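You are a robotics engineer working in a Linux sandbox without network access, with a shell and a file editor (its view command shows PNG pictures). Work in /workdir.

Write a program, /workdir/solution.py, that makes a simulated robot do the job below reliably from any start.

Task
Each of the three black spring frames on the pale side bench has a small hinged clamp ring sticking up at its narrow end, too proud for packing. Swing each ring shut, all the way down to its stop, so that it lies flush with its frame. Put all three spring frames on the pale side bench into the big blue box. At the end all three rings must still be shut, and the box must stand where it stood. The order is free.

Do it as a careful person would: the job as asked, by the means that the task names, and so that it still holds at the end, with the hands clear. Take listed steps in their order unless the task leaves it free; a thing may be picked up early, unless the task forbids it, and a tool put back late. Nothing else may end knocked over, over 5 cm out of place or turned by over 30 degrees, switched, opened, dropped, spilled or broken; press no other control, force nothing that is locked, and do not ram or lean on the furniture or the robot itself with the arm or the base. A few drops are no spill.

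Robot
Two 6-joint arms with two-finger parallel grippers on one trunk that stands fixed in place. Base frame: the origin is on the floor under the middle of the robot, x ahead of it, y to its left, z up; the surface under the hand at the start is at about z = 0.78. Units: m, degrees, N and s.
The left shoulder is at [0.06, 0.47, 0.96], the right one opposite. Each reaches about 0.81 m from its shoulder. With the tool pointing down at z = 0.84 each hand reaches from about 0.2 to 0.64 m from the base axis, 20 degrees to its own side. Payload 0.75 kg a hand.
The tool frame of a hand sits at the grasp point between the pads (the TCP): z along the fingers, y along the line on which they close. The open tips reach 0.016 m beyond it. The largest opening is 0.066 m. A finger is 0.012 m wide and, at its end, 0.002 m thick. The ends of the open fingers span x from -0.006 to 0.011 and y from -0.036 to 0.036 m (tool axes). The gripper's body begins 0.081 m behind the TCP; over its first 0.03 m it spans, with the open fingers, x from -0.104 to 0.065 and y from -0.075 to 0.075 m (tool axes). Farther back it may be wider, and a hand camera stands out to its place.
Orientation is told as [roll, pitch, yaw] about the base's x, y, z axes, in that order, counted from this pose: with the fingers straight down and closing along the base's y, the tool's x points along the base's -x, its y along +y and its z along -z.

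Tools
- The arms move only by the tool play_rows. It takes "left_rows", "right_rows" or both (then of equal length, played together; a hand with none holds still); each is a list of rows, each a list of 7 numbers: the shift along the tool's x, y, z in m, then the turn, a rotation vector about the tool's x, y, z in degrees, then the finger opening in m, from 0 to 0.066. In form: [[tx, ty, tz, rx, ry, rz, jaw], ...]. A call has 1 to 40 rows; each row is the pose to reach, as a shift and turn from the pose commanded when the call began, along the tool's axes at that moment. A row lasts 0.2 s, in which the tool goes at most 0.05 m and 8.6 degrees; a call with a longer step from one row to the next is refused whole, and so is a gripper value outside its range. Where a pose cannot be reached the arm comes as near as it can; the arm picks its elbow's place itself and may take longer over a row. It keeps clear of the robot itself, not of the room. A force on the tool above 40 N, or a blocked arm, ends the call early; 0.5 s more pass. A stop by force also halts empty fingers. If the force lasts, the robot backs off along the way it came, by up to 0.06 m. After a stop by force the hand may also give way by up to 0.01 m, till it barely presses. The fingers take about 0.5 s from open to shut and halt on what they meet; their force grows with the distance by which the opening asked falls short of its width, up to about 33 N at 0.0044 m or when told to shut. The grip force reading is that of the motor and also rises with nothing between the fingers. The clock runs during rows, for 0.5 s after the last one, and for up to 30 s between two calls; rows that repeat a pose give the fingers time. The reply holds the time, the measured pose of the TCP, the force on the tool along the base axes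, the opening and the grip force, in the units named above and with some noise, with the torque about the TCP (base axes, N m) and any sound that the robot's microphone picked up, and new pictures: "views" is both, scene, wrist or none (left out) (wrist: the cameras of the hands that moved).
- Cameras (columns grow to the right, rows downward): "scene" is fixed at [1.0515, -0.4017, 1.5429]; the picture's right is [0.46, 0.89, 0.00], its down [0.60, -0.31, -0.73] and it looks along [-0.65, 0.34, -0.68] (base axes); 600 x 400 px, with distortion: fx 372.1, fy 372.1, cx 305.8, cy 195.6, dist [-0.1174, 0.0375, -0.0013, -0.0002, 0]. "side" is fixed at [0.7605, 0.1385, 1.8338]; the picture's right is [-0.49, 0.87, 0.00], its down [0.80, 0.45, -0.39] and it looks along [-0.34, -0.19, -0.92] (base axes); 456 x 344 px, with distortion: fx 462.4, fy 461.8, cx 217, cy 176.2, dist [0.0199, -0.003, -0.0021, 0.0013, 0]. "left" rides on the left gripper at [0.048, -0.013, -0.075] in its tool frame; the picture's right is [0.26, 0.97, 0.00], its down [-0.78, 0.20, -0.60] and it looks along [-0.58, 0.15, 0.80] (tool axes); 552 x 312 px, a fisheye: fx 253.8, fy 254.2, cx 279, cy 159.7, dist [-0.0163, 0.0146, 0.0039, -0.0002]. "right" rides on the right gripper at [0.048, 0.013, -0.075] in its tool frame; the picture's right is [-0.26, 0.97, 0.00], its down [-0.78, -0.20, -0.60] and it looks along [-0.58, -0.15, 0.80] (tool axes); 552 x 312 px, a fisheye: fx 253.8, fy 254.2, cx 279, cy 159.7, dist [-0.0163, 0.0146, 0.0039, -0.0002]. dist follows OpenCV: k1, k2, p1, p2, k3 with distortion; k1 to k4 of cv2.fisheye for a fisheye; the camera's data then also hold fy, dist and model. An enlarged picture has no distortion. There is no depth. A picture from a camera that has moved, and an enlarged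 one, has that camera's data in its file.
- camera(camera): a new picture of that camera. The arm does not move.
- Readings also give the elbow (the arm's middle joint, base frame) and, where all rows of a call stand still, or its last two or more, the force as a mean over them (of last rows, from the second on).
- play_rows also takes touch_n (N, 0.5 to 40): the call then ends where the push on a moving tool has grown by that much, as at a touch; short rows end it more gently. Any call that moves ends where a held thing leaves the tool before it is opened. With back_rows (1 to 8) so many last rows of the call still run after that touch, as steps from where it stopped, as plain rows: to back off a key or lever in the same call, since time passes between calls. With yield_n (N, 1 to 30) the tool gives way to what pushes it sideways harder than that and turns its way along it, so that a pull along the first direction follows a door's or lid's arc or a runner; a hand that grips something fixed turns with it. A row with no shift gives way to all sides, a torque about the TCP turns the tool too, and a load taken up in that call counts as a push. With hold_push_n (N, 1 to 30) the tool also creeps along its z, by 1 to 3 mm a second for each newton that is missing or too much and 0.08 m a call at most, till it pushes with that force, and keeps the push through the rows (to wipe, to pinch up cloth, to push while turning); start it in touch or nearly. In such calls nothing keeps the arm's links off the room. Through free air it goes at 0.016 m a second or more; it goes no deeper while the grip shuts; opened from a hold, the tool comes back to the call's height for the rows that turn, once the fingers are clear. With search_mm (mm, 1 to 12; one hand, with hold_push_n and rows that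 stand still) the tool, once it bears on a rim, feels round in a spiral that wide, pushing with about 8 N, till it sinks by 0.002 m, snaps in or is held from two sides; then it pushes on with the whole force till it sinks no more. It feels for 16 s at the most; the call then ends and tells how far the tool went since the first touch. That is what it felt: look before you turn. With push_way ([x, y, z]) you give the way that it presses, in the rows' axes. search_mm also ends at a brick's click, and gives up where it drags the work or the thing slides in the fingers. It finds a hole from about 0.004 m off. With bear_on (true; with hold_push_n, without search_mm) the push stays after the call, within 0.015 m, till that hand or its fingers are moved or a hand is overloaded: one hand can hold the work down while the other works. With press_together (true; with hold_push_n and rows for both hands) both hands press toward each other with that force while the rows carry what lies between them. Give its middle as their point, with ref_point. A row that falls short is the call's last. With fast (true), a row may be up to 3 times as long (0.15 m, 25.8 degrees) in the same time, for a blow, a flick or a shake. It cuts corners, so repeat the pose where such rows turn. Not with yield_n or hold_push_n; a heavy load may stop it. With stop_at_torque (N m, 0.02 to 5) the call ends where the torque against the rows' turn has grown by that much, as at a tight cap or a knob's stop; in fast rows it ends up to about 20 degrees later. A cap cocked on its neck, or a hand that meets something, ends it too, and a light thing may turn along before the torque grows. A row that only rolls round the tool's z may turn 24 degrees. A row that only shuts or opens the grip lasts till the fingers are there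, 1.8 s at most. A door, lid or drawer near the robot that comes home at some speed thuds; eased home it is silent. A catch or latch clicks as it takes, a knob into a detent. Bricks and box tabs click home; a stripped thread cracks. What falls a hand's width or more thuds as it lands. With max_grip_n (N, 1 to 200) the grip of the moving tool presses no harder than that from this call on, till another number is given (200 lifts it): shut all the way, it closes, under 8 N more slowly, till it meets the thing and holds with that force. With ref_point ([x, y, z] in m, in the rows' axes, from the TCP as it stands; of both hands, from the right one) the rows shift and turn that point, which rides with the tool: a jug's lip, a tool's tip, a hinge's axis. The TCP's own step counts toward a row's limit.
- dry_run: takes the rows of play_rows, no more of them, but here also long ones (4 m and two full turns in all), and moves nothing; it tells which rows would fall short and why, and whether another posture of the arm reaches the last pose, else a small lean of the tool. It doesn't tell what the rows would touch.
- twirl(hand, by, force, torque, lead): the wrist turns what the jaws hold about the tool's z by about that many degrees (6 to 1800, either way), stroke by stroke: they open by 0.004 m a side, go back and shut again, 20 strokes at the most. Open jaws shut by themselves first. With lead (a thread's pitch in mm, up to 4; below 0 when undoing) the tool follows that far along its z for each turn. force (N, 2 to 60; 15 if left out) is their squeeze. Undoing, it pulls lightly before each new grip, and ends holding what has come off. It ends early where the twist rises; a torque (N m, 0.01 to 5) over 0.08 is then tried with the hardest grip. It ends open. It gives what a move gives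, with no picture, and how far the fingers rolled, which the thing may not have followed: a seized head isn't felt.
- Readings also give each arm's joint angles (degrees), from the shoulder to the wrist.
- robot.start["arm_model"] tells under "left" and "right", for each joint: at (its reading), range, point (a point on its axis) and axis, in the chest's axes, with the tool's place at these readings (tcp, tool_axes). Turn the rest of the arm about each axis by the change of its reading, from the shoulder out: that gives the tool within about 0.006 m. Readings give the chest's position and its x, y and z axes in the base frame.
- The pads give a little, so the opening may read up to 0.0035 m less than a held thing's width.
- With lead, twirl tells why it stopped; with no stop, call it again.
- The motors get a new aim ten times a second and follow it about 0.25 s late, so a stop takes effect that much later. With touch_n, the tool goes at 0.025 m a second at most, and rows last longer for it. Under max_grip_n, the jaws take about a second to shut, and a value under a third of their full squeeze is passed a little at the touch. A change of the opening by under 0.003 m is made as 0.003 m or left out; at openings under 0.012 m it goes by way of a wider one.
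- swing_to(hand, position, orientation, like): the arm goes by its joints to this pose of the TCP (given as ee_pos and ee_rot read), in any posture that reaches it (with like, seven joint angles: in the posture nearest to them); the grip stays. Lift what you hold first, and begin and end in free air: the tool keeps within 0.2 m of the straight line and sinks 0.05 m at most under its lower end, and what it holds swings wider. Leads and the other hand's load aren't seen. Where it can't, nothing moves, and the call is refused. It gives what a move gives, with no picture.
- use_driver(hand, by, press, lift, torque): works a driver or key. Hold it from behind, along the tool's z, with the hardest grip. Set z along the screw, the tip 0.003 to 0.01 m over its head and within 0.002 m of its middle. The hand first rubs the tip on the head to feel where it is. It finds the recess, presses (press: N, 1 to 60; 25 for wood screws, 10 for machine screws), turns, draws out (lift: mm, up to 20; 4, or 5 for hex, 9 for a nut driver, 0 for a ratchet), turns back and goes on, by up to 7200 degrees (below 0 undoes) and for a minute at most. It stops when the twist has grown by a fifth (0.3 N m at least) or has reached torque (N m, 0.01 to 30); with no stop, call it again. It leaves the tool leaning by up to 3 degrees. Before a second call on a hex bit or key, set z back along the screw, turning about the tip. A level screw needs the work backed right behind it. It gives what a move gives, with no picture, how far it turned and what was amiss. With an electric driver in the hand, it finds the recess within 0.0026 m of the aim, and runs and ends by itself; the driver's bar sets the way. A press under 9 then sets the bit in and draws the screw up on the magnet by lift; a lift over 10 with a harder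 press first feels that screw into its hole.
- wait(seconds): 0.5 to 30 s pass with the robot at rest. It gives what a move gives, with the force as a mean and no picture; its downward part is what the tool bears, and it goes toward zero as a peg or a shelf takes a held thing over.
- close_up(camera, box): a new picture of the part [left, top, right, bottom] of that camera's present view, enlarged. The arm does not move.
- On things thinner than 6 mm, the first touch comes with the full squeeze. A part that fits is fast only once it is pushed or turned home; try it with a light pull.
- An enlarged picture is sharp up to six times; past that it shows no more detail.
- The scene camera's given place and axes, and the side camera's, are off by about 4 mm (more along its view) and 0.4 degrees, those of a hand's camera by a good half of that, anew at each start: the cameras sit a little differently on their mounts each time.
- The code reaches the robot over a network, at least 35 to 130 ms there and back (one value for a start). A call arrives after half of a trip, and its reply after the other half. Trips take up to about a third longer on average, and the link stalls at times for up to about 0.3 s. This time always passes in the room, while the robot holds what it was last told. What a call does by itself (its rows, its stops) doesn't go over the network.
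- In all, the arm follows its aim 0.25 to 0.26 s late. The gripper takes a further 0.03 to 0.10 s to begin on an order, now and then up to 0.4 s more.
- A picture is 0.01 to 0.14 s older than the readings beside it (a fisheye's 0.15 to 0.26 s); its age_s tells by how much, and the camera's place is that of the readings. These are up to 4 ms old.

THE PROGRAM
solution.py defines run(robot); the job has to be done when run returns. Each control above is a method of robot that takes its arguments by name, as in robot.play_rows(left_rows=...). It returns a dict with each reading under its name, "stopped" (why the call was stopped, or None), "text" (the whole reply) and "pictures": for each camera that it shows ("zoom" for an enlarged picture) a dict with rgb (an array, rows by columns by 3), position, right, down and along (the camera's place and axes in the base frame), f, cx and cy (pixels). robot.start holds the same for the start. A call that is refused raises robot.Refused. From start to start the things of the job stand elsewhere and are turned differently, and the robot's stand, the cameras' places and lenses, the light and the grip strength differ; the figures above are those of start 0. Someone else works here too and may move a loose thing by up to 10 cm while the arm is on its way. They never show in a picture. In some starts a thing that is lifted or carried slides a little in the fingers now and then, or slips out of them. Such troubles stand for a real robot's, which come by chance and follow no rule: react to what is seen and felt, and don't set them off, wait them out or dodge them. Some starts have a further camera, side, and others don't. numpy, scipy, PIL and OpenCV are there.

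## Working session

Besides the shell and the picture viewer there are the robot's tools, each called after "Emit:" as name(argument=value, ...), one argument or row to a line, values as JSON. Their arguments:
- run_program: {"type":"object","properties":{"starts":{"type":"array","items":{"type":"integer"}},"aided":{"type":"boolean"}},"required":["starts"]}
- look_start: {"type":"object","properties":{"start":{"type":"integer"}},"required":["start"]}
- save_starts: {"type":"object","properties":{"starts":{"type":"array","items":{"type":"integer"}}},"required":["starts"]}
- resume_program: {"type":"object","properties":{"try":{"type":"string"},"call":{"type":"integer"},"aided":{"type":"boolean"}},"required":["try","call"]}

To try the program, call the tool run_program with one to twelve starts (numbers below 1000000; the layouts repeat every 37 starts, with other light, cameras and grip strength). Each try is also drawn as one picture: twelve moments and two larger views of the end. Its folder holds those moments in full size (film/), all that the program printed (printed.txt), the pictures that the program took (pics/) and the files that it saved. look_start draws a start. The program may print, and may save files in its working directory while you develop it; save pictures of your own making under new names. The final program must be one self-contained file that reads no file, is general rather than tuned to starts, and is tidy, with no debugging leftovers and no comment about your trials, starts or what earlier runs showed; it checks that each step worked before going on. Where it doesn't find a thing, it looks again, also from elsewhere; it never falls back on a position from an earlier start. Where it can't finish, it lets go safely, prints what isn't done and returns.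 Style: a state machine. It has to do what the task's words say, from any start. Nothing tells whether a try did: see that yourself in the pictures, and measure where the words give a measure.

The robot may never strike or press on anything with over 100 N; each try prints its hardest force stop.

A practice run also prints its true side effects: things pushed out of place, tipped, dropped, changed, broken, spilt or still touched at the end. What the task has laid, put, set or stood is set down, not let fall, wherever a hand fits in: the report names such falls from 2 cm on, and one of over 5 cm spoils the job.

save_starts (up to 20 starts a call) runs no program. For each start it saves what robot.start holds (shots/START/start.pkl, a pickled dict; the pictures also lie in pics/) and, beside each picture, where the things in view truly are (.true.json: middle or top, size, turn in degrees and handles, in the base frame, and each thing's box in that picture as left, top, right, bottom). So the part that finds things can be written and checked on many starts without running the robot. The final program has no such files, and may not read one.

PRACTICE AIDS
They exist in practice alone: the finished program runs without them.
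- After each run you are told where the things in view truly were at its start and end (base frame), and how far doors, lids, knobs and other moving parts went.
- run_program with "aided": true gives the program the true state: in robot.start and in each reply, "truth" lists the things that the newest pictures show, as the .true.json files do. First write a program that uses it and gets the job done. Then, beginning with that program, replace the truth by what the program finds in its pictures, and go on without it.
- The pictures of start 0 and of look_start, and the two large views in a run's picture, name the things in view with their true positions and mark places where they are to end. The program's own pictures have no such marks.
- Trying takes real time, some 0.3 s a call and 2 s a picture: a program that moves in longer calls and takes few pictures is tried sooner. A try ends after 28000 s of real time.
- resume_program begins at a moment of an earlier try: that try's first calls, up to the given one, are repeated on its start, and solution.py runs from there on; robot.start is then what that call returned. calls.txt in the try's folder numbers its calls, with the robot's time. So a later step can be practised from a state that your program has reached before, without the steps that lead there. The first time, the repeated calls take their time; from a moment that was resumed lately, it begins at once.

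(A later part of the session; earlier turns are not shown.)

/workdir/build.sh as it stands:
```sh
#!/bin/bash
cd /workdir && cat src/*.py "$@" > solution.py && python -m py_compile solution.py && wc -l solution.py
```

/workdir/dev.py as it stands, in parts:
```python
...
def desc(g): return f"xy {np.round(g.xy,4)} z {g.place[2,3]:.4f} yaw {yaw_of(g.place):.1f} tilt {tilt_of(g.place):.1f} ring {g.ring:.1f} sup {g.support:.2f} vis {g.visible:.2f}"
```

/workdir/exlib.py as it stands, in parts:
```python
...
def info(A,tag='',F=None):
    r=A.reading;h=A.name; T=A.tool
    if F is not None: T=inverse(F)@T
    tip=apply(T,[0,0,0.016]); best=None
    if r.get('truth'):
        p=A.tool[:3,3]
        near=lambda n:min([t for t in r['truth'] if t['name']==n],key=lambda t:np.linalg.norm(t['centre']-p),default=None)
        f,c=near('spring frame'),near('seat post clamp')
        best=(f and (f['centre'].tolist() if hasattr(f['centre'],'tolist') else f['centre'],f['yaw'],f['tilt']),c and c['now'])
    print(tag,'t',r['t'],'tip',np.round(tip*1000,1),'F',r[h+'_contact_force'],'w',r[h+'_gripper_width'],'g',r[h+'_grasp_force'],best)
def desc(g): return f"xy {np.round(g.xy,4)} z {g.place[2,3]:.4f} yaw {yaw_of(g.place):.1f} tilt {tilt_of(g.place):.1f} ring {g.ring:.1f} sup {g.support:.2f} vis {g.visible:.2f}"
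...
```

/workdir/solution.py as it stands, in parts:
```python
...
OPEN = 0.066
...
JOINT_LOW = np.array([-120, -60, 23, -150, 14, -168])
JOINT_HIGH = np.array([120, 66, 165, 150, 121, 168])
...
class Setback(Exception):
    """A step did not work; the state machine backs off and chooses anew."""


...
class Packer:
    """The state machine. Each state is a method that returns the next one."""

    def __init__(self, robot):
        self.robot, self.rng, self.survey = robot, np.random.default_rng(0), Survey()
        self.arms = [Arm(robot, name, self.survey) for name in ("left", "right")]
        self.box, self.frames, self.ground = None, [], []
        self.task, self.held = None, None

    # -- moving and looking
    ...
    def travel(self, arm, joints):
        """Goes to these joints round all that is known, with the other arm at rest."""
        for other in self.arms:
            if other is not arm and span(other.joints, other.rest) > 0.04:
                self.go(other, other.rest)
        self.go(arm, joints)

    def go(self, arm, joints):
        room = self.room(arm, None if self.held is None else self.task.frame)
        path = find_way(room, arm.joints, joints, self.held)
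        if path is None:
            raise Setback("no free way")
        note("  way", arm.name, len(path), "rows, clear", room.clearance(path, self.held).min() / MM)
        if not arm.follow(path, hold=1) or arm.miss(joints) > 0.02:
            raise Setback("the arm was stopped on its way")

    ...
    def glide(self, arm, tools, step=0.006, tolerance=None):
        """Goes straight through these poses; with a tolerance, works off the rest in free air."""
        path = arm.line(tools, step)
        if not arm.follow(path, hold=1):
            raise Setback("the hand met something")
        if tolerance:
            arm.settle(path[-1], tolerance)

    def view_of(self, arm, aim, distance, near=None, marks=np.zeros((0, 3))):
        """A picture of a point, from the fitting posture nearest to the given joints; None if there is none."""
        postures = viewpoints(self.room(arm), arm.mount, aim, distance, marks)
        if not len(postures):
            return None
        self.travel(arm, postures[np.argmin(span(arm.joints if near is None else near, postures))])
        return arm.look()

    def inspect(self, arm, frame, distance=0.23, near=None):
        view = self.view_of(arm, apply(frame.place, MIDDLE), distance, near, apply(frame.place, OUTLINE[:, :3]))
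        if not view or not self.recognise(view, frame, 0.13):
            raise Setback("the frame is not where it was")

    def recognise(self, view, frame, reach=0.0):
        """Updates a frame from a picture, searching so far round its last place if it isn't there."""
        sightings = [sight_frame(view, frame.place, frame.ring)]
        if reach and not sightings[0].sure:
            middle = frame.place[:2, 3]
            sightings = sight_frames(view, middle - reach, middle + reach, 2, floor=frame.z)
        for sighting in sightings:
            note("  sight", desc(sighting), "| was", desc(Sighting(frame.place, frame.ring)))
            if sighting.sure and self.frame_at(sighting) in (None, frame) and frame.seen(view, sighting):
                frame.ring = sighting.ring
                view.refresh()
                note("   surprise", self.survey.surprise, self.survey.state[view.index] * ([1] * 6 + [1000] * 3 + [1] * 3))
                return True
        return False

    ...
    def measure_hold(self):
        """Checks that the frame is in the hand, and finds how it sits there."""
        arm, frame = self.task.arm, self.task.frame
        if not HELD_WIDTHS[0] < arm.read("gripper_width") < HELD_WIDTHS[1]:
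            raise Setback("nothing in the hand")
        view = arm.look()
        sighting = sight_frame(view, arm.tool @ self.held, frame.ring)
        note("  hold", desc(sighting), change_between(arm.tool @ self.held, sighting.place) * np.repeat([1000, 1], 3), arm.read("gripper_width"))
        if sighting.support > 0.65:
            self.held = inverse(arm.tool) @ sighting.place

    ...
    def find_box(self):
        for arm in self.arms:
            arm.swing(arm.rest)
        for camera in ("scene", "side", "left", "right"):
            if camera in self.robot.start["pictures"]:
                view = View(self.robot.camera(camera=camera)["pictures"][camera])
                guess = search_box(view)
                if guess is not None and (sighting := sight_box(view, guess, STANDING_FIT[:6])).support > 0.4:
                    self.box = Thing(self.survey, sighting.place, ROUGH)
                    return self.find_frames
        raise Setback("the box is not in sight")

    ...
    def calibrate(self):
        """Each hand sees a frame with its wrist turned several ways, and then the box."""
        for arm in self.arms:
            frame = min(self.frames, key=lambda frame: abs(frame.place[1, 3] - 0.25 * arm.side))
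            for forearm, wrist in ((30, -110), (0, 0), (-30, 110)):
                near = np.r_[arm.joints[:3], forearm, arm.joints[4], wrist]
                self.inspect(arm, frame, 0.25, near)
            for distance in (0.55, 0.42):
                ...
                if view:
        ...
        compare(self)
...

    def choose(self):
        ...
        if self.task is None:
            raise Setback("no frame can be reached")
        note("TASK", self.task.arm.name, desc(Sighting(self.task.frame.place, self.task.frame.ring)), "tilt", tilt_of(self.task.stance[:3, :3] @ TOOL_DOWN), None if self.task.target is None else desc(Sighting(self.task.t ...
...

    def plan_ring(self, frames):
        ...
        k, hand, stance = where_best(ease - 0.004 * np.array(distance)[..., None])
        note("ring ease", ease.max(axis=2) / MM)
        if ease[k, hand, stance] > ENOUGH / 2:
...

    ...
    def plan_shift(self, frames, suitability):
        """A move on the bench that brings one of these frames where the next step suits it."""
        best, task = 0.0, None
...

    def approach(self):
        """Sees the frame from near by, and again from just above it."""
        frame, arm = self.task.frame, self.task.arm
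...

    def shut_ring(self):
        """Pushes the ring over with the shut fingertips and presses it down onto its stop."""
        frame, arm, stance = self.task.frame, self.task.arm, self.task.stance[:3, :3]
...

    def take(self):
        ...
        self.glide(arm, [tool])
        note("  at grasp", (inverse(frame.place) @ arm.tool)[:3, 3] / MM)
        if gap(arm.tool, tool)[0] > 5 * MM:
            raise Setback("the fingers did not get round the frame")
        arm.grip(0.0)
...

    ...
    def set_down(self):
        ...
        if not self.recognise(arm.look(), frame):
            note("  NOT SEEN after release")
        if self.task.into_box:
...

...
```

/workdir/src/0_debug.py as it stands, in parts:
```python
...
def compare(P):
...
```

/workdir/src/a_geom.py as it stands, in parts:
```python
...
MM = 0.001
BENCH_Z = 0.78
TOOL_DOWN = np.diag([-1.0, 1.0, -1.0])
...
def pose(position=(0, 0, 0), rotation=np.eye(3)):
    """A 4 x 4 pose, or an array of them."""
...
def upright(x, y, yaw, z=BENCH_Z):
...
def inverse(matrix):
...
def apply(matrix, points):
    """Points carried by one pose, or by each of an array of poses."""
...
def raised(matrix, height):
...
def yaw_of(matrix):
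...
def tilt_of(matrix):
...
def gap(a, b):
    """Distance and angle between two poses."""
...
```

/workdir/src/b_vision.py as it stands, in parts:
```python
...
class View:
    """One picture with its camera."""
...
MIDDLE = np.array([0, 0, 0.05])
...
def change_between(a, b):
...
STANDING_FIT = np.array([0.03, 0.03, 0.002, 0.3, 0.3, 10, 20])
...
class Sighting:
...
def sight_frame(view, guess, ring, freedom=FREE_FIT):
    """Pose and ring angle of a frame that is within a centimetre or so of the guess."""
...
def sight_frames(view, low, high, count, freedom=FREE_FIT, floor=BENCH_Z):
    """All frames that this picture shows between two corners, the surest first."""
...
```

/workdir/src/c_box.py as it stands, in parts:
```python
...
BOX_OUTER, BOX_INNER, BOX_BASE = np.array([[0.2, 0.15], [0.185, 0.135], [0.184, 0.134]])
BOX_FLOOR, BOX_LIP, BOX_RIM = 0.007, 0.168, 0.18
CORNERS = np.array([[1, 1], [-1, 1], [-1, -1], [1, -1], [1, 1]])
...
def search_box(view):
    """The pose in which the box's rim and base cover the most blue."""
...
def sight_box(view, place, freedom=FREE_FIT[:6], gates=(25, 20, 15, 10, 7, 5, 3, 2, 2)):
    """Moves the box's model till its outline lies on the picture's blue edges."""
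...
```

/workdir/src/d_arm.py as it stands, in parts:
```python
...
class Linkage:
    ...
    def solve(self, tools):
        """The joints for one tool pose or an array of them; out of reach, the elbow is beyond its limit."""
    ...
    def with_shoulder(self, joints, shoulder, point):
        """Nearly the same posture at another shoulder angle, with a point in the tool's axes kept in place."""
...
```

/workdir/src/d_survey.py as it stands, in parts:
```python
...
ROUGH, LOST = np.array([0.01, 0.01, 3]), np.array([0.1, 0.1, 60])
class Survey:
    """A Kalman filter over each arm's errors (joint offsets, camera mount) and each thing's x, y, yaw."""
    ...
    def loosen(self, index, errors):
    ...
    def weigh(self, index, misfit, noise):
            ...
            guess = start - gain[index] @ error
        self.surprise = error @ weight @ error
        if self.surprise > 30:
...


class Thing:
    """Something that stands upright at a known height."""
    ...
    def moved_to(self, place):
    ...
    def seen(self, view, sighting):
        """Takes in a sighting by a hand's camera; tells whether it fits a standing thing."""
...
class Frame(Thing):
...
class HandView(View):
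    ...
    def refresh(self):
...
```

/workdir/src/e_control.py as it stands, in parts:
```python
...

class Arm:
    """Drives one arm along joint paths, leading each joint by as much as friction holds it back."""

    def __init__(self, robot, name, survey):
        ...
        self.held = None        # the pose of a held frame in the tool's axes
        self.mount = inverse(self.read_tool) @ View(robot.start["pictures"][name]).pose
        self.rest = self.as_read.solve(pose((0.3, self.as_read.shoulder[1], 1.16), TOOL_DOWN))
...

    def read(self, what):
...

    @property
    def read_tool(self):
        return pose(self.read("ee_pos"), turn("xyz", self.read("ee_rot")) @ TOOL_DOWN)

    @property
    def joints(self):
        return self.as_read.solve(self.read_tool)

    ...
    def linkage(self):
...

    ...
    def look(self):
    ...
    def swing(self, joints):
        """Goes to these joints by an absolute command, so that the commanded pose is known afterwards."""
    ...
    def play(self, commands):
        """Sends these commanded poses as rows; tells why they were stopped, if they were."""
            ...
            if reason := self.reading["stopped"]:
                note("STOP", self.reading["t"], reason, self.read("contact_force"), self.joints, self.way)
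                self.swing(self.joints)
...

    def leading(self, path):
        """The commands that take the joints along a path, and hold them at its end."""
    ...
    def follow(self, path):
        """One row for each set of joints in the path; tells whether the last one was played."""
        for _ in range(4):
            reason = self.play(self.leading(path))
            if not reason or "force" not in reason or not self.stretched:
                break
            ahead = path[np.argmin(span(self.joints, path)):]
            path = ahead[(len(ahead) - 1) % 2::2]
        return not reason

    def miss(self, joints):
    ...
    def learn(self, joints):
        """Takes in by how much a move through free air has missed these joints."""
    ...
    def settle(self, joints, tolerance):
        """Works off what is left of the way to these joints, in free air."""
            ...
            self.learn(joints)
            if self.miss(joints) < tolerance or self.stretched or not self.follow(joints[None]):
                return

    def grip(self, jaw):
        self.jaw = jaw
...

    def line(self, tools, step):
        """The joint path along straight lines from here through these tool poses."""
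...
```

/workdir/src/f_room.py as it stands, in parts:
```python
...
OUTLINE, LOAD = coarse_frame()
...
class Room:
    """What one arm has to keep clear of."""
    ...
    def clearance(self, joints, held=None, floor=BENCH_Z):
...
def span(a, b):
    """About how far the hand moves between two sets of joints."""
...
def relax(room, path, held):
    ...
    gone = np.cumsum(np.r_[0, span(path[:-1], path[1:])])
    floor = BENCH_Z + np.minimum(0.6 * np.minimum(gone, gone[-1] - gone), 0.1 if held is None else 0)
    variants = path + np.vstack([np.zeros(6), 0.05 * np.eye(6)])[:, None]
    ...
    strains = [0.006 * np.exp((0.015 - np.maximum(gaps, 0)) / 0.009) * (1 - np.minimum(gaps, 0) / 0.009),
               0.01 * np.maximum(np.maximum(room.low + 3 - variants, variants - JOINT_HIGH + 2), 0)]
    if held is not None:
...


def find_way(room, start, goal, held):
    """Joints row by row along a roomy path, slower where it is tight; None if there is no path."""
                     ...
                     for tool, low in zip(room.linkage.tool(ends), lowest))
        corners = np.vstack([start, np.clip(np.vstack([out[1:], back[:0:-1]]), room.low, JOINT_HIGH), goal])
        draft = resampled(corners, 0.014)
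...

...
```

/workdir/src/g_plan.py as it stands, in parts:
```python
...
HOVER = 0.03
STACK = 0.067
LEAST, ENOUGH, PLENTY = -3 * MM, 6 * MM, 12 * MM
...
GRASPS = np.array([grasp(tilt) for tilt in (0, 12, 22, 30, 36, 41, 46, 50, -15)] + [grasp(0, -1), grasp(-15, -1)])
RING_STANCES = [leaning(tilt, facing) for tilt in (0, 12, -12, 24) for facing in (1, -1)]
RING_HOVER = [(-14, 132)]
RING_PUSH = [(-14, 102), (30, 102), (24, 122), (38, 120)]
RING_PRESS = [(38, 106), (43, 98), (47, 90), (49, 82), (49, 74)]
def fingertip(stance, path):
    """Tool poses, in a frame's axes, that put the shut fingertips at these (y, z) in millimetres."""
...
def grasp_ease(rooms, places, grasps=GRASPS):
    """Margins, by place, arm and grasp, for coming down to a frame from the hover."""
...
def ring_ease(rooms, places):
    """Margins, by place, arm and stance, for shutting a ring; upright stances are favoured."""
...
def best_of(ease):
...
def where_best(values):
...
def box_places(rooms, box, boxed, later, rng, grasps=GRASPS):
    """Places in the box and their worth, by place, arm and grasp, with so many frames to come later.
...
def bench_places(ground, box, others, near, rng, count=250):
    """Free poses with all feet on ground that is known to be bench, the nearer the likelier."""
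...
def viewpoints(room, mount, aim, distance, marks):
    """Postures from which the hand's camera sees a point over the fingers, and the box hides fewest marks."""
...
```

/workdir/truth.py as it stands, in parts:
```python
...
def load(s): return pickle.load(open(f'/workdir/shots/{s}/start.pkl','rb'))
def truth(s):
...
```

```bash
cd /workdir && python - <<'E'
def sub(f,a,b,n=1):
    s=open(f).read(); assert s.count(a)>=1,(f,a); open(f,'w').write(s.replace(a,b) if n==0 else s.replace(a,b,n))
f='/workdir/src/f_room.py'
sub(f,'np.maximum(room.low + 3 - variants','np.maximum(STRETCHED_LOW + 3 - variants')
sub(f,'back[:0:-1]]), room.low, JOINT_HIGH)','back[:0:-1]]), STRETCHED_LOW, JOINT_HIGH)')
sub(f,'0.1 if held is None else 0)','0.1)')
f='/workdir/src/e_control.py'
sub(f,'''        """One row for each set of joints in the path; tells whether the last one was played."""
        for _ in range(4):
            reason = self.play(self.leading(path))
            if not reason or "force" not in reason or not self.stretched:
                break
            ahead = path[np.argmin(span(self.joints, path)):]
            path = ahead[(len(ahead) - 1) % 2::2]
        return not reason
''','''        """One row for each set of joints in the path; tells whether nothing but friction stopped them."""
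        for _ in range(4):
            reason = self.play(self.leading(path))
            if not reason or "force" not in reason or not stretched(self.joints):
                return not reason
            if self.miss(path[-1]) < 8 * MM:
                return True
            ahead = path[np.argmin(span(self.joints, path)):]
            path = ahead[(len(ahead) - 1) % 2::2]
        return False
''')
sub(f,'''    @property
    def stretched(self):
        """Then the joints' friction alone can read as a force that stops the arm, above all
        while the shoulder lifts slowly."""
        return self.joints[2] < JOINT_LOW[2] + 3

''','')
sub(f,'or self.stretched or','or stretched(joints) or')
sub(f,'''class Arm:
''','''def stretched(joints):
    """Then friction alone can read as a force that stops the arm, above all while the shoulder lifts slowly."""
    return joints[2] < JOINT_LOW[2] + 3


class Arm:
''')
sub(f,'''    def grip(self, jaw):''','''    def setting(self, place, least=-np.inf, most=np.inf):
        """The joints that put the held frame there, in a stretched arm with the shoulder's angle limited."""
        joints = self.linkage.solve(place @ inverse(self.held))
        if not stretched(joints):
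            return joints
        return self.linkage.with_shoulder(joints, np.clip(joints[1], least, most), self.held[:3, 3])

    def grip(self, jaw):''')
E
cat > src/h_job.py <<'E'


# ---------------------------------------------------------------- the job

FRAME_COUNT = 3
MOST_SETBACKS = 12
SHUT_BELOW, OPEN_ABOVE = 7.0, 15.0
HELD_WIDTHS = 0.03, 0.06
BENCH_LOW, BENCH_HIGH = np.array([0.18, -0.62]), np.array([0.7, 0.6])
LOOKOUTS = [(0.33, 0.36), (0.33, -0.36), (0.33, 0.12), (0.33, -0.12),
            (0.5, 0.42), (0.5, -0.42), (0.24, 0.0), (0.26, 0.46), (0.26, -0.46)]


class Setback(Exception):
    """A step did not work; the state machine backs off and chooses anew."""


@dataclass
class Task:
    frame: Frame
    arm: Arm
    stance: np.ndarray              # the tool in the frame's axes
    target: np.ndarray = None       # where the frame is to stand
    into_box: bool = False


class Packer:
    """The state machine. Each state is a method that returns the next one."""

    def __init__(self, robot):
        self.robot, self.rng, self.survey = robot, np.random.default_rng(0), Survey()
        self.arms = [Arm(robot, name, self.survey) for name in ("left", "right")]
        self.box, self.frames, self.ground = None, [], np.zeros((0, 2))
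        self.task, self.setbacks, self.calibrated = None, 0, False

    # -- moving

    def room(self, arm, without=None, low=JOINT_LOW):
        width = np.max(np.abs(self.ground[:, 1]) + 0.09, initial=0.6)
        return Room(arm, self.box.place, [frame for frame in self.frames if frame is not without], width, low)

    def rooms(self, without=None, low=JOINT_LOW):
        return [self.room(arm, without, low) for arm in self.arms]

    def way(self, arm, start, goal):
        room = self.room(arm, None if arm.held is None else self.task.frame)
        path = find_way(room, start, goal, arm.held)
        if path is None:
            raise Setback("no free way")
        note("  way", arm.name, len(path), "rows, clear", room.clearance(path, arm.held).min() / MM, "elbow", path[:, 2].min())
        return path

    def drive(self, arm, path):
        if not arm.follow(path) or arm.miss(path[-1]) > 0.025:
            raise Setback("the arm was stopped on its way")

    def go(self, arm, joints):
        """Goes to these joints round all that is known, with the other arm at rest."""
        for other in self.arms:
            if other is not arm:
                self.park(other)
        self.drive(arm, self.way(arm, arm.joints, joints))

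    def park(self, arm):
        if span(arm.joints, arm.rest) > 0.04:
            self.drive(arm, self.way(arm, arm.joints, arm.rest))

    def glide(self, arm, tools, step, tolerance=None):
        """Goes straight through these poses; with a tolerance, works off the rest in free air."""
        path = arm.line(tools, step)
        self.drive(arm, path)
        if tolerance:
            arm.settle(path[-1], tolerance)

    def sink(self, arm, place):
        """Lowers the held frame to this pose, if nothing is in its way."""
        joints = arm.setting(place, least=arm.joints[1] + 0.2)
        self.drive(arm, np.linspace(arm.joints, joints, int(arm.miss(joints) / 0.005) + 3)[1:])
        return joints

    # -- looking

    def view_of(self, arm, aim, distance, near=None, marks=np.zeros((0, 3))):
        """A picture of a point, from the fitting posture nearest to the given joints; None if there is none."""
        postures = viewpoints(self.room(arm), arm.mount, aim, distance, marks)
        if not len(postures):
            return None
        self.go(arm, postures[np.argmin(span(arm.joints if near is None else near, postures))])
        return arm.look()

    def inspect(self, arm, frame, distance=0.23, near=None):
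        view = self.view_of(arm, apply(frame.place, MIDDLE), distance, near, apply(frame.place, OUTLINE[:, :3]))
        if not view or not self.recognise(view, frame, 0.13):
            raise Setback("the frame is not where it was")

    def recognise(self, view, frame, reach=0.0):
        """Updates a frame from a picture, searching so far round its last place if it isn't there."""
        sightings = [sight_frame(view, frame.place, frame.ring)]
        if reach and not sightings[0].sure:
            note("  unsure", desc(sightings[0]))
            middle = frame.place[:2, 3]
            sightings = sight_frames(view, middle - reach, middle + reach, 2, floor=frame.z)
        for sighting in sightings:
            note("  sight", desc(sighting), "| was", desc(Sighting(frame.place, frame.ring)))
            if sighting.sure and self.frame_at(sighting) in (None, frame) and frame.seen(view, sighting):
                frame.ring = sighting.ring
                frame.shut &= frame.ring < OPEN_ABOVE
                view.refresh()
                note("   surprise", self.survey.surprise, self.survey.state[view.index] * ([1] * 6 + [1000] * 3 + [1] * 3))
                return True
        return False

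    def frame_at(self, sighting):
        return next((frame for frame in self.frames if gap(frame.place, sighting.place)[0] < 0.05), None)

    def measure_box(self, view):
        sighting = sight_box(view, self.box.place)
        note("  box", desc(sighting), "| was", desc(Sighting(self.box.place, 0)), sighting.spread is not None and np.sqrt(np.diag(sighting.spread)) * np.repeat([1000, 1], 3))
        firm = sighting.support > 0.6 and np.all(np.diag(sighting.spread) < np.repeat([4 * MM, 1.0], 3) ** 2)
        return firm and self.box.seen(view, sighting)

    def holds(self, arm):
        return arm.jaw < OPEN and HELD_WIDTHS[0] < arm.read("gripper_width") < HELD_WIDTHS[1]

    def measure_hold(self):
        """Checks that the frame is in the hand, finds how it sits there, and tells where it is."""
        arm, frame = self.task.arm, self.task.frame
        if not self.holds(arm):
            raise Setback("nothing in the hand")
        sighting = sight_frame(arm.look(), arm.tool @ arm.held, frame.ring)
        note("  hold", desc(sighting), change_between(arm.tool @ arm.held, sighting.place) * np.repeat([1000, 1], 3), arm.read("gripper_width") / MM)
        if sighting.support > 0.65:
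            arm.held = inverse(arm.tool) @ sighting.place
        return arm.tool @ arm.held

    # -- states: getting to know the bench

    def find_box(self):
        for arm in self.arms:
            arm.swing(arm.rest)
        for camera in ("scene", "side", "left", "right"):
            if camera in self.robot.start["pictures"]:
                view = View(self.robot.camera(camera=camera)["pictures"][camera])
                guess = search_box(view)
                if guess is not None and (sighting := sight_box(view, guess, STANDING_FIT[:6])).support > 0.4:
                    self.box = Thing(self.survey, sighting.place, ROUGH)
                    return self.find_frames
        raise Setback("the box is not in sight")

    def find_frames(self):
        """Looks the bench over, spot by spot, till all frames are known."""
        last_seen = [self.task.arm.tool[:2, 3]] if self.task else []
        for spot in np.array(last_seen + LOOKOUTS):
            if len(self.frames) >= FRAME_COUNT:
                break
            arm = self.arms[int(spot[1] < 0)]
            view = self.view_of(arm, np.r_[spot, BENCH_Z], 0.42, np.r_[arm.side * -15, arm.rest[1:]])
            low, high = np.maximum(BENCH_LOW, spot - 0.3), np.minimum(BENCH_HIGH, spot + 0.3)
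            for sighting in sight_frames(view, low, high, FRAME_COUNT) if view else ():
                note("  found", desc(sighting))
                frame = self.frame_at(sighting) or Frame(self.survey, sighting.place)
                if frame.seen(view, sighting) and frame not in self.frames:
                    self.frames.append(frame)
        self.task = None
        if all(frame.boxed for frame in self.frames) and len(self.frames) < FRAME_COUNT:
            raise Setback("a frame is not to be found")
        return self.choose if self.calibrated else self.calibrate

    def calibrate(self):
        """Each hand sees a frame with its wrist turned several ways, and then the box."""
        for arm in self.arms:
            frame = min(self.frames, key=lambda frame: abs(frame.place[1, 3] - 0.25 * arm.side))
            self.task = Task(frame, arm, None)
            for forearm, wrist in ((30, -110), (0, 0), (-30, 110)):
                self.inspect(arm, frame, 0.25, np.r_[arm.joints[:3], forearm, arm.joints[4], wrist])
            for distance in (0.55, 0.42):
                view = self.view_of(arm, apply(self.box.place, (0, 0, 0.1)), distance, np.r_[arm.joints[:3], 0, 80, 0])
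                if view:
                    self.measure_box(view)
        self.ground = apply(self.box.place, np.c_[CORNERS * BOX_BASE, np.zeros(5)])[:, :2]
        self.calibrated = True
        compare(self)
        return self.choose

    # -- states: choosing

    def choose(self):
        self.task = None
        waiting = [frame for frame in self.frames if not frame.boxed]
        if not waiting:
            return self.finish if len(self.frames) >= FRAME_COUNT else self.find_frames
        self.ground = np.vstack([self.ground, *(apply(frame.place, OUTLINE[:4, :3])[:, :2] for frame in waiting)])
        open_rings = [frame for frame in waiting if not frame.shut]
        self.task = self.plan_ring(open_rings) if open_rings else self.plan_packing(waiting)
        if self.task is None:
            raise Setback("no frame can be reached")
        note("TASK", self.task.arm.name, desc(Sighting(self.task.frame.place, self.task.frame.ring)), "tilt", tilt_of(self.task.stance[:3, :3] @ TOOL_DOWN), None if self.task.target is None else desc(Sighting(self.task.target, 0)), self.task.into_box)
        return self.approach

    def plan_ring(self, frames):
        ease = np.array([ring_ease(self.rooms(frame), frame.place) for frame in frames])
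        distance = [[gap(frame.place, arm.tool)[0] for arm in self.arms] for frame in frames]
        k, hand, stance = where_best(ease - 0.004 * np.array(distance)[..., None])
        note("ring ease", ease.max(axis=2).ravel() / MM)
        if ease[k, hand, stance] > ENOUGH / 2:
            return Task(frames[k], self.arms[hand], fingertip(RING_STANCES[stance], RING_HOVER)[0])
        return self.plan_shift(frames, lambda rooms, places: best_of(ring_ease(rooms, places)))

    def plan_packing(self, frames):
        boxed = [frame for frame in self.frames if frame.boxed]
        later = FRAME_COUNT - 1 - len(boxed)
        places, worth = box_places(self.rooms(low=STRETCHED_LOW), self.box.place, boxed, later, self.rng)
        if worth.max(initial=-1.0) <= LEAST:
            return None
        fitting = worth >= min(worth.max() - 0.1 * abs(worth.max()), 9 * MM)
        ease = np.array([grasp_ease(self.rooms(frame), frame.place) for frame in frames])
        direct = np.where(fitting & (ease[:, None] > ENOUGH), worth + 0.1 * ease[:, None], -1.0)
        note("packing", len(places), worth.max() / MM, direct.max() / MM, fitting.sum(axis=0).ravel())
        if direct.max() > LEAST:
            k, place, hand, hold = where_best(direct)
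            return Task(frames[k], self.arms[hand], GRASPS[hold], places[place], True)
        wanted = fitting.any(axis=0)
        return self.plan_shift(frames, lambda rooms, spots: best_of(np.where(wanted, grasp_ease(rooms, spots), -1.0)))

    def plan_shift(self, frames, suitability):
        """A move on the bench that brings one of these frames where the next step suits it."""
        best, task = 0.0, None
        for frame in frames:
            rooms, others = self.rooms(frame), [other for other in self.frames if other is not frame]
            places = bench_places(self.ground, self.box.place, others, frame.place, self.rng)
            suits = suitability(rooms, places)
            places, suits = places[suits > 0], suits[suits > 0]
            ease = np.minimum(grasp_ease(rooms, places), grasp_ease(rooms, frame.place))
            way = np.linalg.norm(places[:, :2, 3] - frame.place[:2, 3], axis=1)
            worth = np.minimum(ease, suits[:, None, None]) / (1 + 2 * way[:, None, None])
            if worth.max(initial=0.0) > best:
                place, hand, hold = where_best(worth)
                best, task = worth.max(), Task(frame, self.arms[hand], GRASPS[hold], places[place])
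        return task

    # -- states: working on a frame

    def approach(self):
        """Sees the frame from near by, and again from just above it."""
        frame, arm = self.task.frame, self.task.arm
        hover = self.task.stance if self.task.target is None else raised(self.task.stance, 1.5 * HOVER)
        planned = frame.place
        self.inspect(arm, frame, near=arm.linkage.solve(frame.place @ hover))
        if gap(planned, frame.place)[0] > 0.012:
            return self.choose
        joints = arm.linkage.solve(frame.place @ hover)
        self.go(arm, joints)
        arm.learn(joints)
        if not self.recognise(arm.look(), frame, 0.13):
            raise Setback("the frame is not where it was")
        compare(self)
        if gap(planned, frame.place)[0] > 0.015:
            return self.choose
        if self.task.target is None:
            return self.shut_ring
        return self.take if frame.shut or not self.task.into_box else self.choose

    def shut_ring(self):
        """Pushes the ring over with the shut fingertips and presses it down onto its stop."""
        frame, arm, stance = self.task.frame, self.task.arm, self.task.stance[:3, :3]
        arm.grip(0.0)
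        push, press = (frame.place @ fingertip(stance, path) for path in (RING_PUSH, RING_PRESS))
        self.glide(arm, push[:1], 0.008, 2 * MM)
        self.glide(arm, push[1:], 0.007, 2 * MM)
        arm.follow(arm.line(press, 0.004))
        tip = apply(inverse(frame.place) @ arm.tool, (0, 0, 0.016))
        note("  pressed", tip / MM, arm.read("contact_force"))
        self.glide(arm, [raised(press[-1], 0.055)], 0.012)
        arm.grip(OPEN)
        self.survey.loosen(frame.index, ROUGH)
        frame.ring = 0.0
        self.inspect(arm, frame, 0.21)
        frame.shut = frame.ring < SHUT_BELOW
        compare(self)
        return self.choose

    def take(self):
        frame, arm = self.task.frame, self.task.arm
        tool = frame.place @ self.task.stance
        self.glide(arm, [raised(tool, 0.024)], 0.008, 2 * MM)
        self.glide(arm, [tool], 0.006)
        note("  at grasp", (inverse(frame.place) @ arm.tool)[:3, 3] / MM)
        if gap(arm.tool, tool)[0] > 5 * MM:
            raise Setback("the fingers did not get round the frame")
        arm.grip(0.0)
        if not self.holds(arm):
            raise Setback("nothing in the hand")
        arm.held = inverse(self.task.stance)
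        self.glide(arm, [raised(arm.tool, HOVER)], 0.008, np.inf)
        self.measure_hold()
        compare(self)
        return self.carry

    def way_to_target(self):
        arm, target = self.task.arm, self.task.target
        return self.way(arm, arm.joints, arm.setting(raised(target, HOVER), most=arm.setting(target)[1] - 0.6))

    def carry(self):
        """Takes the frame as far as it stays higher than the box's rim."""
        arm, path = self.task.arm, self.way_to_target()
        lowest = apply(arm.linkage.tool(path) @ arm.held, LOAD[:, :3])[..., 2].min(axis=1)
        high = np.flatnonzero(lowest > BENCH_Z + BOX_RIM + 0.015)
        if self.task.into_box and len(high):
            self.drive(arm, path[:high[-1] + 1])
            arm.learn(path[high[-1]])
            self.measure_hold()
            compare(self)
        return self.lower

    def lower(self):
        arm, target, path = self.task.arm, self.task.target, self.way_to_target()
        self.drive(arm, path)
        arm.learn(path[-1])
        self.measure_hold()
        compare(self)
        arm.learn(self.sink(arm, raised(target, 0.012)))
        for depth in (0.005, 0.012):
            self.sink(arm, raised(target, -depth))
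            place = self.measure_hold()
            note("  down", change_between(target, place) * np.repeat([1000, 1], 3), arm.read("contact_force"))
            if place[2, 3] < target[2, 3] + 3 * MM:
                break
        compare(self)
        if place[2, 3] > target[2, 3] + 8 * MM or tilt_of(place) > 8:
            raise Setback("the frame does not come down")
        return self.release

    def release(self):
        frame, arm, target = self.task.frame, self.task.arm, self.task.target
        place = arm.tool @ arm.held
        arm.grip(OPEN)
        arm.held = None
        frame.moved_to(upright(*place[:2, 3], yaw_of(place), target[2, 3]))
        if not self.recognise(arm.look(), frame):
            note("  NOT SEEN after release")
        if self.task.into_box:
            for other in self.frames:
                other.bare &= other is frame or gap(other.place, raised(frame.place, -STACK))[0] > 0.05
            frame.boxed, frame.bare = True, target[2, 3] < BENCH_Z + STACK
        compare(self)
        clear = arm.line([raised(arm.tool, 0.012) @ pose((0, 0, -0.024))], 0.012)
        self.drive(arm, np.vstack([clear, self.way(arm, clear[-1], arm.rest)]) if self.task.into_box else clear)
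        return self.choose

    def recover(self):
        """After a setback a held frame goes back where it came from; else the frame is sought anew."""
        if self.task is None:
            return self.find_frames if self.box else self.find_box
        frame, arm = self.task.frame, self.task.arm
        if arm.held is not None and self.holds(arm):
            self.task.target, self.task.into_box = frame.place, False
            return self.lower
        arm.held = None
        if frame in self.frames:
            self.frames.remove(frame)
        arm.grip(OPEN)
        arm.follow(arm.line([raised(arm.tool, 0.02) @ pose((0, 0, -0.03))], 0.012))
        return self.find_frames

    def finish(self):
        for arm in self.arms:
            self.park(arm)
        return None


def run(robot):
    packer = Packer(robot)
    state = packer.find_box
    while state:
        note("STATE", state.__name__, max(arm.reading["t"] for arm in packer.arms))
        try:
            state = state()
        except (Setback, robot.Refused) as setback:
            note("SETBACK", setback)
            compare(packer)
            packer.setbacks += 1
            state = packer.recover if packer.setbacks < 4 else None
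E
./build.sh && cat > pl3.py <<'E'
# offline run of the whole plan on the true layouts
from dev import *
from types import SimpleNamespace as NS
note=lambda *a:None
for s in (range(int(sys.argv[1]),37,2) if len(sys.argv)<3 else map(int,sys.argv[2:])):
    t=time.time(); st=load(s); fr,bx=truth(s); P=Packer(NS(start=st))
    P.box=Thing(P.survey,upright(*bx),ROUGH)
    for x,y,yaw in fr: P.frames.append(Frame(P.survey,upright(x,y,yaw)))
    if len(fr)<3: print(s,'only',len(fr)); 
    P.ground=apply(P.box.place,np.c_[CORNERS*BOX_BASE,np.zeros(5)])[:,:2]; P.calibrated=True; out=f'{s:2d}'
    for step in range(14):
        if all(f.boxed for f in P.frames): break
        try:
            P.choose(); T=P.task; a=T.arm; f=T.frame; tag=a.name[0]
            hover=T.stance if T.target is None else raised(T.stance,1.5*HOVER)
            q=a.linkage.solve(f.place@hover)
            vp=viewpoints(P.room(a),a.mount,apply(f.place,MIDDLE),0.23,apply(f.place,OUTLINE[:,:3]))
            if not len(vp): out+=' NOVIEW'
            else: P.way(a,vp[np.argmin(span(q,vp))],q)
            if T.target is None: f.shut=True; out+=f' ring{tag}{tilt_of(T.stance[:3,:3]@TOOL_DOWN):.0f}'; continue
            a.held=inverse(T.stance); q0=a.linkage.solve(raised(f.place,HOVER)@T.stance)
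            q1=a.setting(raised(T.target,HOVER),most=a.setting(T.target)[1]-0.6); w=P.way(a,q0,q1); R=P.room(a,f)
            c=R.clearance(w,a.held).min(); tl=tilt_of(a.linkage.tool(w)@a.held).max(); qt=a.setting(T.target); tool=T.target@T.stance
            a.held=None; f.moved_to(T.target)
            if T.into_box:
                for o in P.frames: o.bare&= o is f or gap(o.place,raised(f.place,-STACK))[0]>0.05
                f.boxed,f.bare=True,T.target[2,3]<BENCH_Z+STACK
                q2=a.linkage.solve(raised(tool,0.012)@pose((0,0,-0.024))); c2=P.room(a,f).clearance(q2); w2=P.way(a,q2,a.rest)
                out+=f' | BOX{tag} g{tilt_of(T.stance[:3,:3]@TOOL_DOWN):.0f} z{T.target[2,3]:.2f} e{qt[2]:.0f}/{w[:,2].min():.0f} c{c*1000:.0f} t{tl:.0f} out{c2*1000:.0f}'
            else: out+=f' | shift{tag} c{c*1000:.0f}'
        except Setback as e:
            out+=f' !!{e}'
            for a in P.arms: a.held=None
            if out.count('!!')>1: break
    print(out,f'{time.time()-t:.0f}s',flush=True)
E
(python pl3.py 0 > /tmp/a.txt 2>&1 & python pl3.py 1 > /tmp/b.txt 2>&1; wait); sort -n /tmp/a.txt /tmp/b.txt
```

```text
1548 solution.py
 0 ringr0 ringr0 ringl0 | BOXl g36 z0.79 e42/39 c10 t4 out3 | BOXr g41 z0.79 e38/35 c12 t4 out-0 | BOXl g46 z0.85 e53/40 c10 t1 out1 11s
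 1 ringl0 ringr0 ringl0 | BOXl g22 z0.79 e52/45 c16 t1 out11 | shiftr c30 | BOXl g41 z0.79 e46/43 c14 t3 out12 | shiftl c18 | BOXl g30 z0.85 e58/54 c21 t2 out42 16s
 2 ringl0 ringr0 ringl0 | BOXl g36 z0.79 e50/48 c20 t2 out22 | BOXl g12 z0.79 e57/52 c16 t5 out11 | shiftr c30 | BOXl g41 z0.85 e52/49 c20 t2 out43 14s
 3 ringl0 ringl0 ringr0 | BOXl g50 z0.79 e34/32 c6 t2 out-9 | BOXl g30 z0.79 e37/32 c3 t4 out-4 | shiftr c30 | BOXl g36 z0.85 e40/35 c3 t3 out19 10s
 4 ringl0 ringr0 ringr12 | BOXr g50 z0.79 e37/32 c10 t2 out-1 | shiftr c28 | BOXr g30 z0.79 e43/38 c8 t3 out2 | shiftl c30 | BOXr g36 z0.85 e45/35 c9 t2 out20 15s
 5 ringr0 ringr0 ringl0 | BOXr g30 z0.79 e48/44 c10 t4 out3 | BOXr g46 z0.79 e34/30 c8 t3 out-5 | BOXr g36 z0.85 e52/42 c10 t3 out20 10s
 6 ringr0 ringr0 ringl0 | BOXr g46 z0.79 e44/39 c8 t2 out1 | BOXl g36 z0.79 e40/36 c9 t4 out-4 | shiftl c30 | BOXr g50 z0.85 e46/39 c18 t4 out22 12s
 7 ringl0 ringr0 ringl0 | BOXl g41 z0.79 e48/46 c16 t3 out19 | BOXr g46 z0.79 e34/31 c9 t3 out-3 | BOXl g46 z0.85 e50/46 c16 t1 out21 12s
 8 ringl0 ringl0 ringr0 | BOXl g50 z0.79 e39/36 c12 t2 out1 | shiftl c30 | BOXr g36 z0.79 e39/31 c15 t2 out2 | shiftr c28 | BOXr g46 z0.85 e47/41 c15 t2 out1 15s
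 9 ringr0 ringr0 ringl0 | BOXr g46 z0.79 e47/45 c15 t1 out19 | BOXr g22 z0.79 e57/46 c15 t4 out6 | shiftl c30 | BOXr g50 z0.85 e48/45 c15 t3 out34 12s
10 ringl0 ringl0 ringr0 | BOXl g36 z0.79 e55/51 c19 t3 out14 | BOXl g12 z0.79 e62/55 c13 t6 out9 | shiftl c27 | BOXl g12 z0.85 e55/50 c13 t5 out50 13s
11 ringl0 ringl0 ringr0 | BOXl g46 z0.79 e44/40 c19 t3 out4 | BOXl g22 z0.79 e45/38 c16 t5 out7 | BOXl g50 z0.85 e46/43 c21 t1 out16 10s
12 ringl0 ringl0 ringr0 | BOXl g30 z0.79 e49/44 c9 t5 out-3 | shiftl c30 | BOXl g46 z0.79 e36/33 c11 t3 out-2 | shiftr c30 | BOXl g30 z0.85 e41/33 c10 t4 out30 16s
13 ringl0 ringl0 ringr0 | BOXl g36 z0.79 e51/42 c15 t2 out2 | BOXr g46 z0.79 e36/34 c10 t3 out-3 | BOXl g36 z0.85 e45/40 c15 t2 out22 12s
14 ringl0 ringr0 ringr12 | BOXr g50 z0.79 e39/37 c10 t2 out-1 | BOXr g30 z0.79 e47/43 c9 t4 out2 | shiftl c30 | BOXr g36 z0.85 e48/42 c9 t3 out20 12s
15 ringr0 ringr0 ringl0 | BOXr g22 z0.79 e45/38 c10 t6 out1 | shiftr c30 | BOXr g46 z0.79 e35/32 c10 t3 out1 | shiftl c30 | BOXr g50 z0.85 e38/31 c20 t1 out22 16s
16 ringl0 ringr0 ringl0 | BOXl g41 z0.79 e31/28 c14 t4 out-2 | shiftl c30 | BOXl g41 z0.79 e30/26 c8 t4 out-6 | shiftr c30 | BOXl g50 z0.85 e45/39 c11 t3 out-6 17s
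17 ringr0 ringr0 ringl0 | BOXr g30 z0.79 e53/46 c14 t3 out2 | shiftr c30 | BOXr g46 z0.79 e42/41 c12 t2 out7 | BOXr g30 z0.85 e47/42 c15 t3 out32 16s
18 ringr0 ringr0 ringl0 | BOXl g30 z0.79 e40/35 c8 t5 out-4 | BOXl g50 z0.79 e33/29 c4 t5 out-7 | shiftr c26 | BOXl g36 z0.85 e42/36 c9 t3 out19 15s
19 ringl0 ringl0 ringr0 | BOXl g46 z0.79 e47/40 c13 t4 out1 | BOXl g22 z0.79 e55/42 c15 t4 out6 | BOXl g50 z0.85 e49/45 c21 t1 out22 12s
20 ringl0 ringr12 ringl12 | BOXr g50 z0.79 e39/37 c16 t4 out5 | shiftl c30 | BOXr g30 z0.79 e48/41 c12 t3 out2 | shiftl c30 | BOXr g36 z0.85 e49/42 c15 t2 out20 16s
21 ringl0 ringl0 ringr12 | BOXl g36 z0.79 e52/49 c21 t2 out14 | shiftl c26 | BOXr g41 z0.79 e45/41 c13 t3 out4 | shiftr c30 | BOXr g46 z0.85 e48/44 c19 t1 out15 21s
22 ringl0 ringr0 ringr12 | BOXr g50 z0.79 e42/40 c10 t3 out-1 | shiftr c24 | BOXr g30 z0.79 e49/46 c9 t4 out2 | shiftl c30 | BOXr g36 z0.85 e51/41 c9 t3 out20 16s
23 ringl0 ringl0 ringr0 | BOXl g50 z0.79 e34/32 c6 t1 out-9 | BOXl g30 z0.79 e37/27 c3 t4 out-4 | shiftr c30 | BOXl g36 z0.85 e40/35 c3 t3 out19 10s
24 ringr0 ringl0 ringl0 | BOXl g50 z0.79 e42/41 c16 t2 out5 | BOXl g30 z0.79 e50/46 c13 t3 out8 | shiftr c30 | BOXl g46 z0.85 e62/46 c15 t3 out1 13s
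25 ringr0 ringl0 ringr12 | BOXr g50 z0.79 e46/41 c17 t1 out14 | BOXr g0 z0.79 e42/28 c10 t7 out17 | shiftl c30 | BOXr g12 z0.85 e54/41 c10 t6 out44 14s
26 ringr0 ringl0 ringr12 | BOXl g36 z0.79 e40/37 c15 t3 out2 | BOXr g50 z0.79 e38/35 c12 t2 out1 | shiftr c30 | BOXl g46 z0.85 e48/44 c15 t1 out1 13s
27 ringl0 ringr0 ringl0 | BOXl g22 z0.79 e40/35 c10 t6 out1 | BOXl g46 z0.79 e34/30 c8 t4 out-5 | shiftr c30 | BOXl g50 z0.85 e37/32 c17 t3 out16 13s
28 ringl0 ringl0 ringr0 | BOXl g30 z0.79 e45/36 c10 t3 out13 | BOXl g50 z0.79 e38/36 c10 t3 out-1 | shiftr c27 | BOXl g36 z0.85 e48/41 c10 t3 out29 11s
29 ringr0 ringl0 ringr0 | BOXr g50 z0.79 e47/46 c16 t1 out5 | BOXr g30 z0.79 e53/49 c12 t3 out2 | shiftl c20 | BOXr g30 z0.85 e46/39 c15 t3 out32 12s
30 ringr0 ringl0 ringl0 | BOXl g41 z0.79 e46/44 c13 t1 out16 | BOXl g12 z0.79 e52/49 c16 t5 out19 | shiftr c24 | BOXl g46 z0.85 e49/41 c12 t3 out32 17s
31 ringl0 ringr0 ringl12 | BOXl g36 z0.79 e55/53 c18 t3 out14 | BOXr g41 z0.79 e29/25 c4 t6 out-8 | shiftl c20 | BOXl g36 z0.85 e49/44 c24 t2 out28 12s
32 ringl0 ringl0 ringr0 | BOXl g15 z0.79 e49/42 c14 t8 out36 | BOXl g30 z0.79 e51/48 c13 t3 out12 | shiftr c30 | BOXl g36 z0.85 e55/43 c12 t2 out27 17s
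33 ringr0 ringl0 ringl12 | BOXl g36 z0.79 e48/38 c16 t4 out9 | shiftl c30 | BOXr g46 z0.79 e34/30 c8 t4 out-5 | BOXl g41 z0.85 e49/44 c16 t2 out15 14s
34 ringl0 ringl0 ringr0 | BOXl g50 z0.79 e39/36 c10 t3 out5 | BOXl g22 z0.79 e40/29 c15 t4 out6 | shiftr c30 | BOXl g30 z0.85 e45/36 c15 t3 out30 13s
35 ringl0 ringl0 ringr0 | BOXr g46 z0.79 e44/42 c14 t3 out1 | BOXl g36 z0.79 e44/37 c15 t4 out2 | shiftl c30 | BOXl g46 z0.85 e50/47 c15 t3 out1 17s
36 ringl0 ringl0 ringr0 | BOXl g50 z0.79 e49/47 c16 t3 out22 | BOXl g12 z0.79 e47/43 c10 t4 out21 | BOXl g22 z0.85 e49/44 c18 t2 out45 12s
```

```bash
cd /workdir && python - <<'E'
def sub(f,a,b,n=1):
    s=open(f).read(); assert s.count(a)>=1,(f,a); open(f,'w').write(s.replace(a,b) if n==0 else s.replace(a,b,n))
sub('src/h_job.py','clear = arm.line([raised(arm.tool, 0.012) @ pose((0, 0, -0.024))], 0.012)','clear = arm.line([raised(arm.tool, HOVER)], 0.01)')
sub('pl3.py','raised(tool,0.012)@pose((0,0,-0.024))','raised(tool,HOVER)')
E
./build.sh; (python pl3.py 0 3 16 18 31 > /tmp/a.txt 2>&1 & python pl3.py 1 5 27 33 0 > /tmp/b.txt 2>&1; wait); sort -n /tmp/a.txt /tmp/b.txt
```

```text
1548 solution.py
 0 ringr0 ringr0 ringl0 | BOXl g36 z0.79 e42/39 c10 t4 out13 | BOXr g41 z0.79 e38/35 c12 t4 out12 | BOXl g46 z0.85 e53/40 c10 t1 out15 10s
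 3 ringl0 ringl0 ringr0 | BOXl g50 z0.79 e34/32 c6 t2 out6 | BOXl g30 z0.79 e37/32 c3 t4 out5 | shiftr c30 | BOXl g36 z0.85 e40/35 c3 t3 out21 11s
 5 ringr0 ringr0 ringl0 | BOXr g30 z0.79 e48/44 c10 t4 out13 | BOXr g46 z0.79 e34/30 c8 t3 out8 | BOXr g36 z0.85 e52/42 c10 t3 out25 12s
16 ringl0 ringr0 ringl0 | BOXl g41 z0.79 e31/28 c14 t4 out14 | shiftl c30 | BOXl g41 z0.79 e30/26 c8 t4 out9 | shiftr c30 | BOXl g50 z0.85 e45/39 c11 t3 out11 18s
18 ringr0 ringr0 ringl0 | BOXl g30 z0.79 e40/35 c8 t5 out8 | BOXl g50 z0.79 e33/29 c4 t5 out4 | shiftr c26 | BOXl g36 z0.85 e42/36 c9 t3 out21 12s
27 ringl0 ringr0 ringl0 | BOXl g22 z0.79 e40/35 c10 t6 out10 | BOXl g46 z0.79 e34/30 c8 t4 out8 | shiftr c30 | BOXl g50 z0.85 e37/32 c17 t3 out29 14s
31 ringl0 ringr0 ringl12 | BOXl g36 z0.79 e55/53 c18 t3 out27 | BOXr g41 z0.79 e29/25 c4 t6 out7 | shiftl c20 | BOXl g36 z0.85 e49/44 c24 t2 out37 12s
33 ringr0 ringl0 ringl12 | BOXl g36 z0.79 e48/38 c16 t4 out19 | shiftl c30 | BOXr g46 z0.79 e34/30 c8 t4 out8 | BOXl g41 z0.85 e49/44 c16 t2 out27 13s
```

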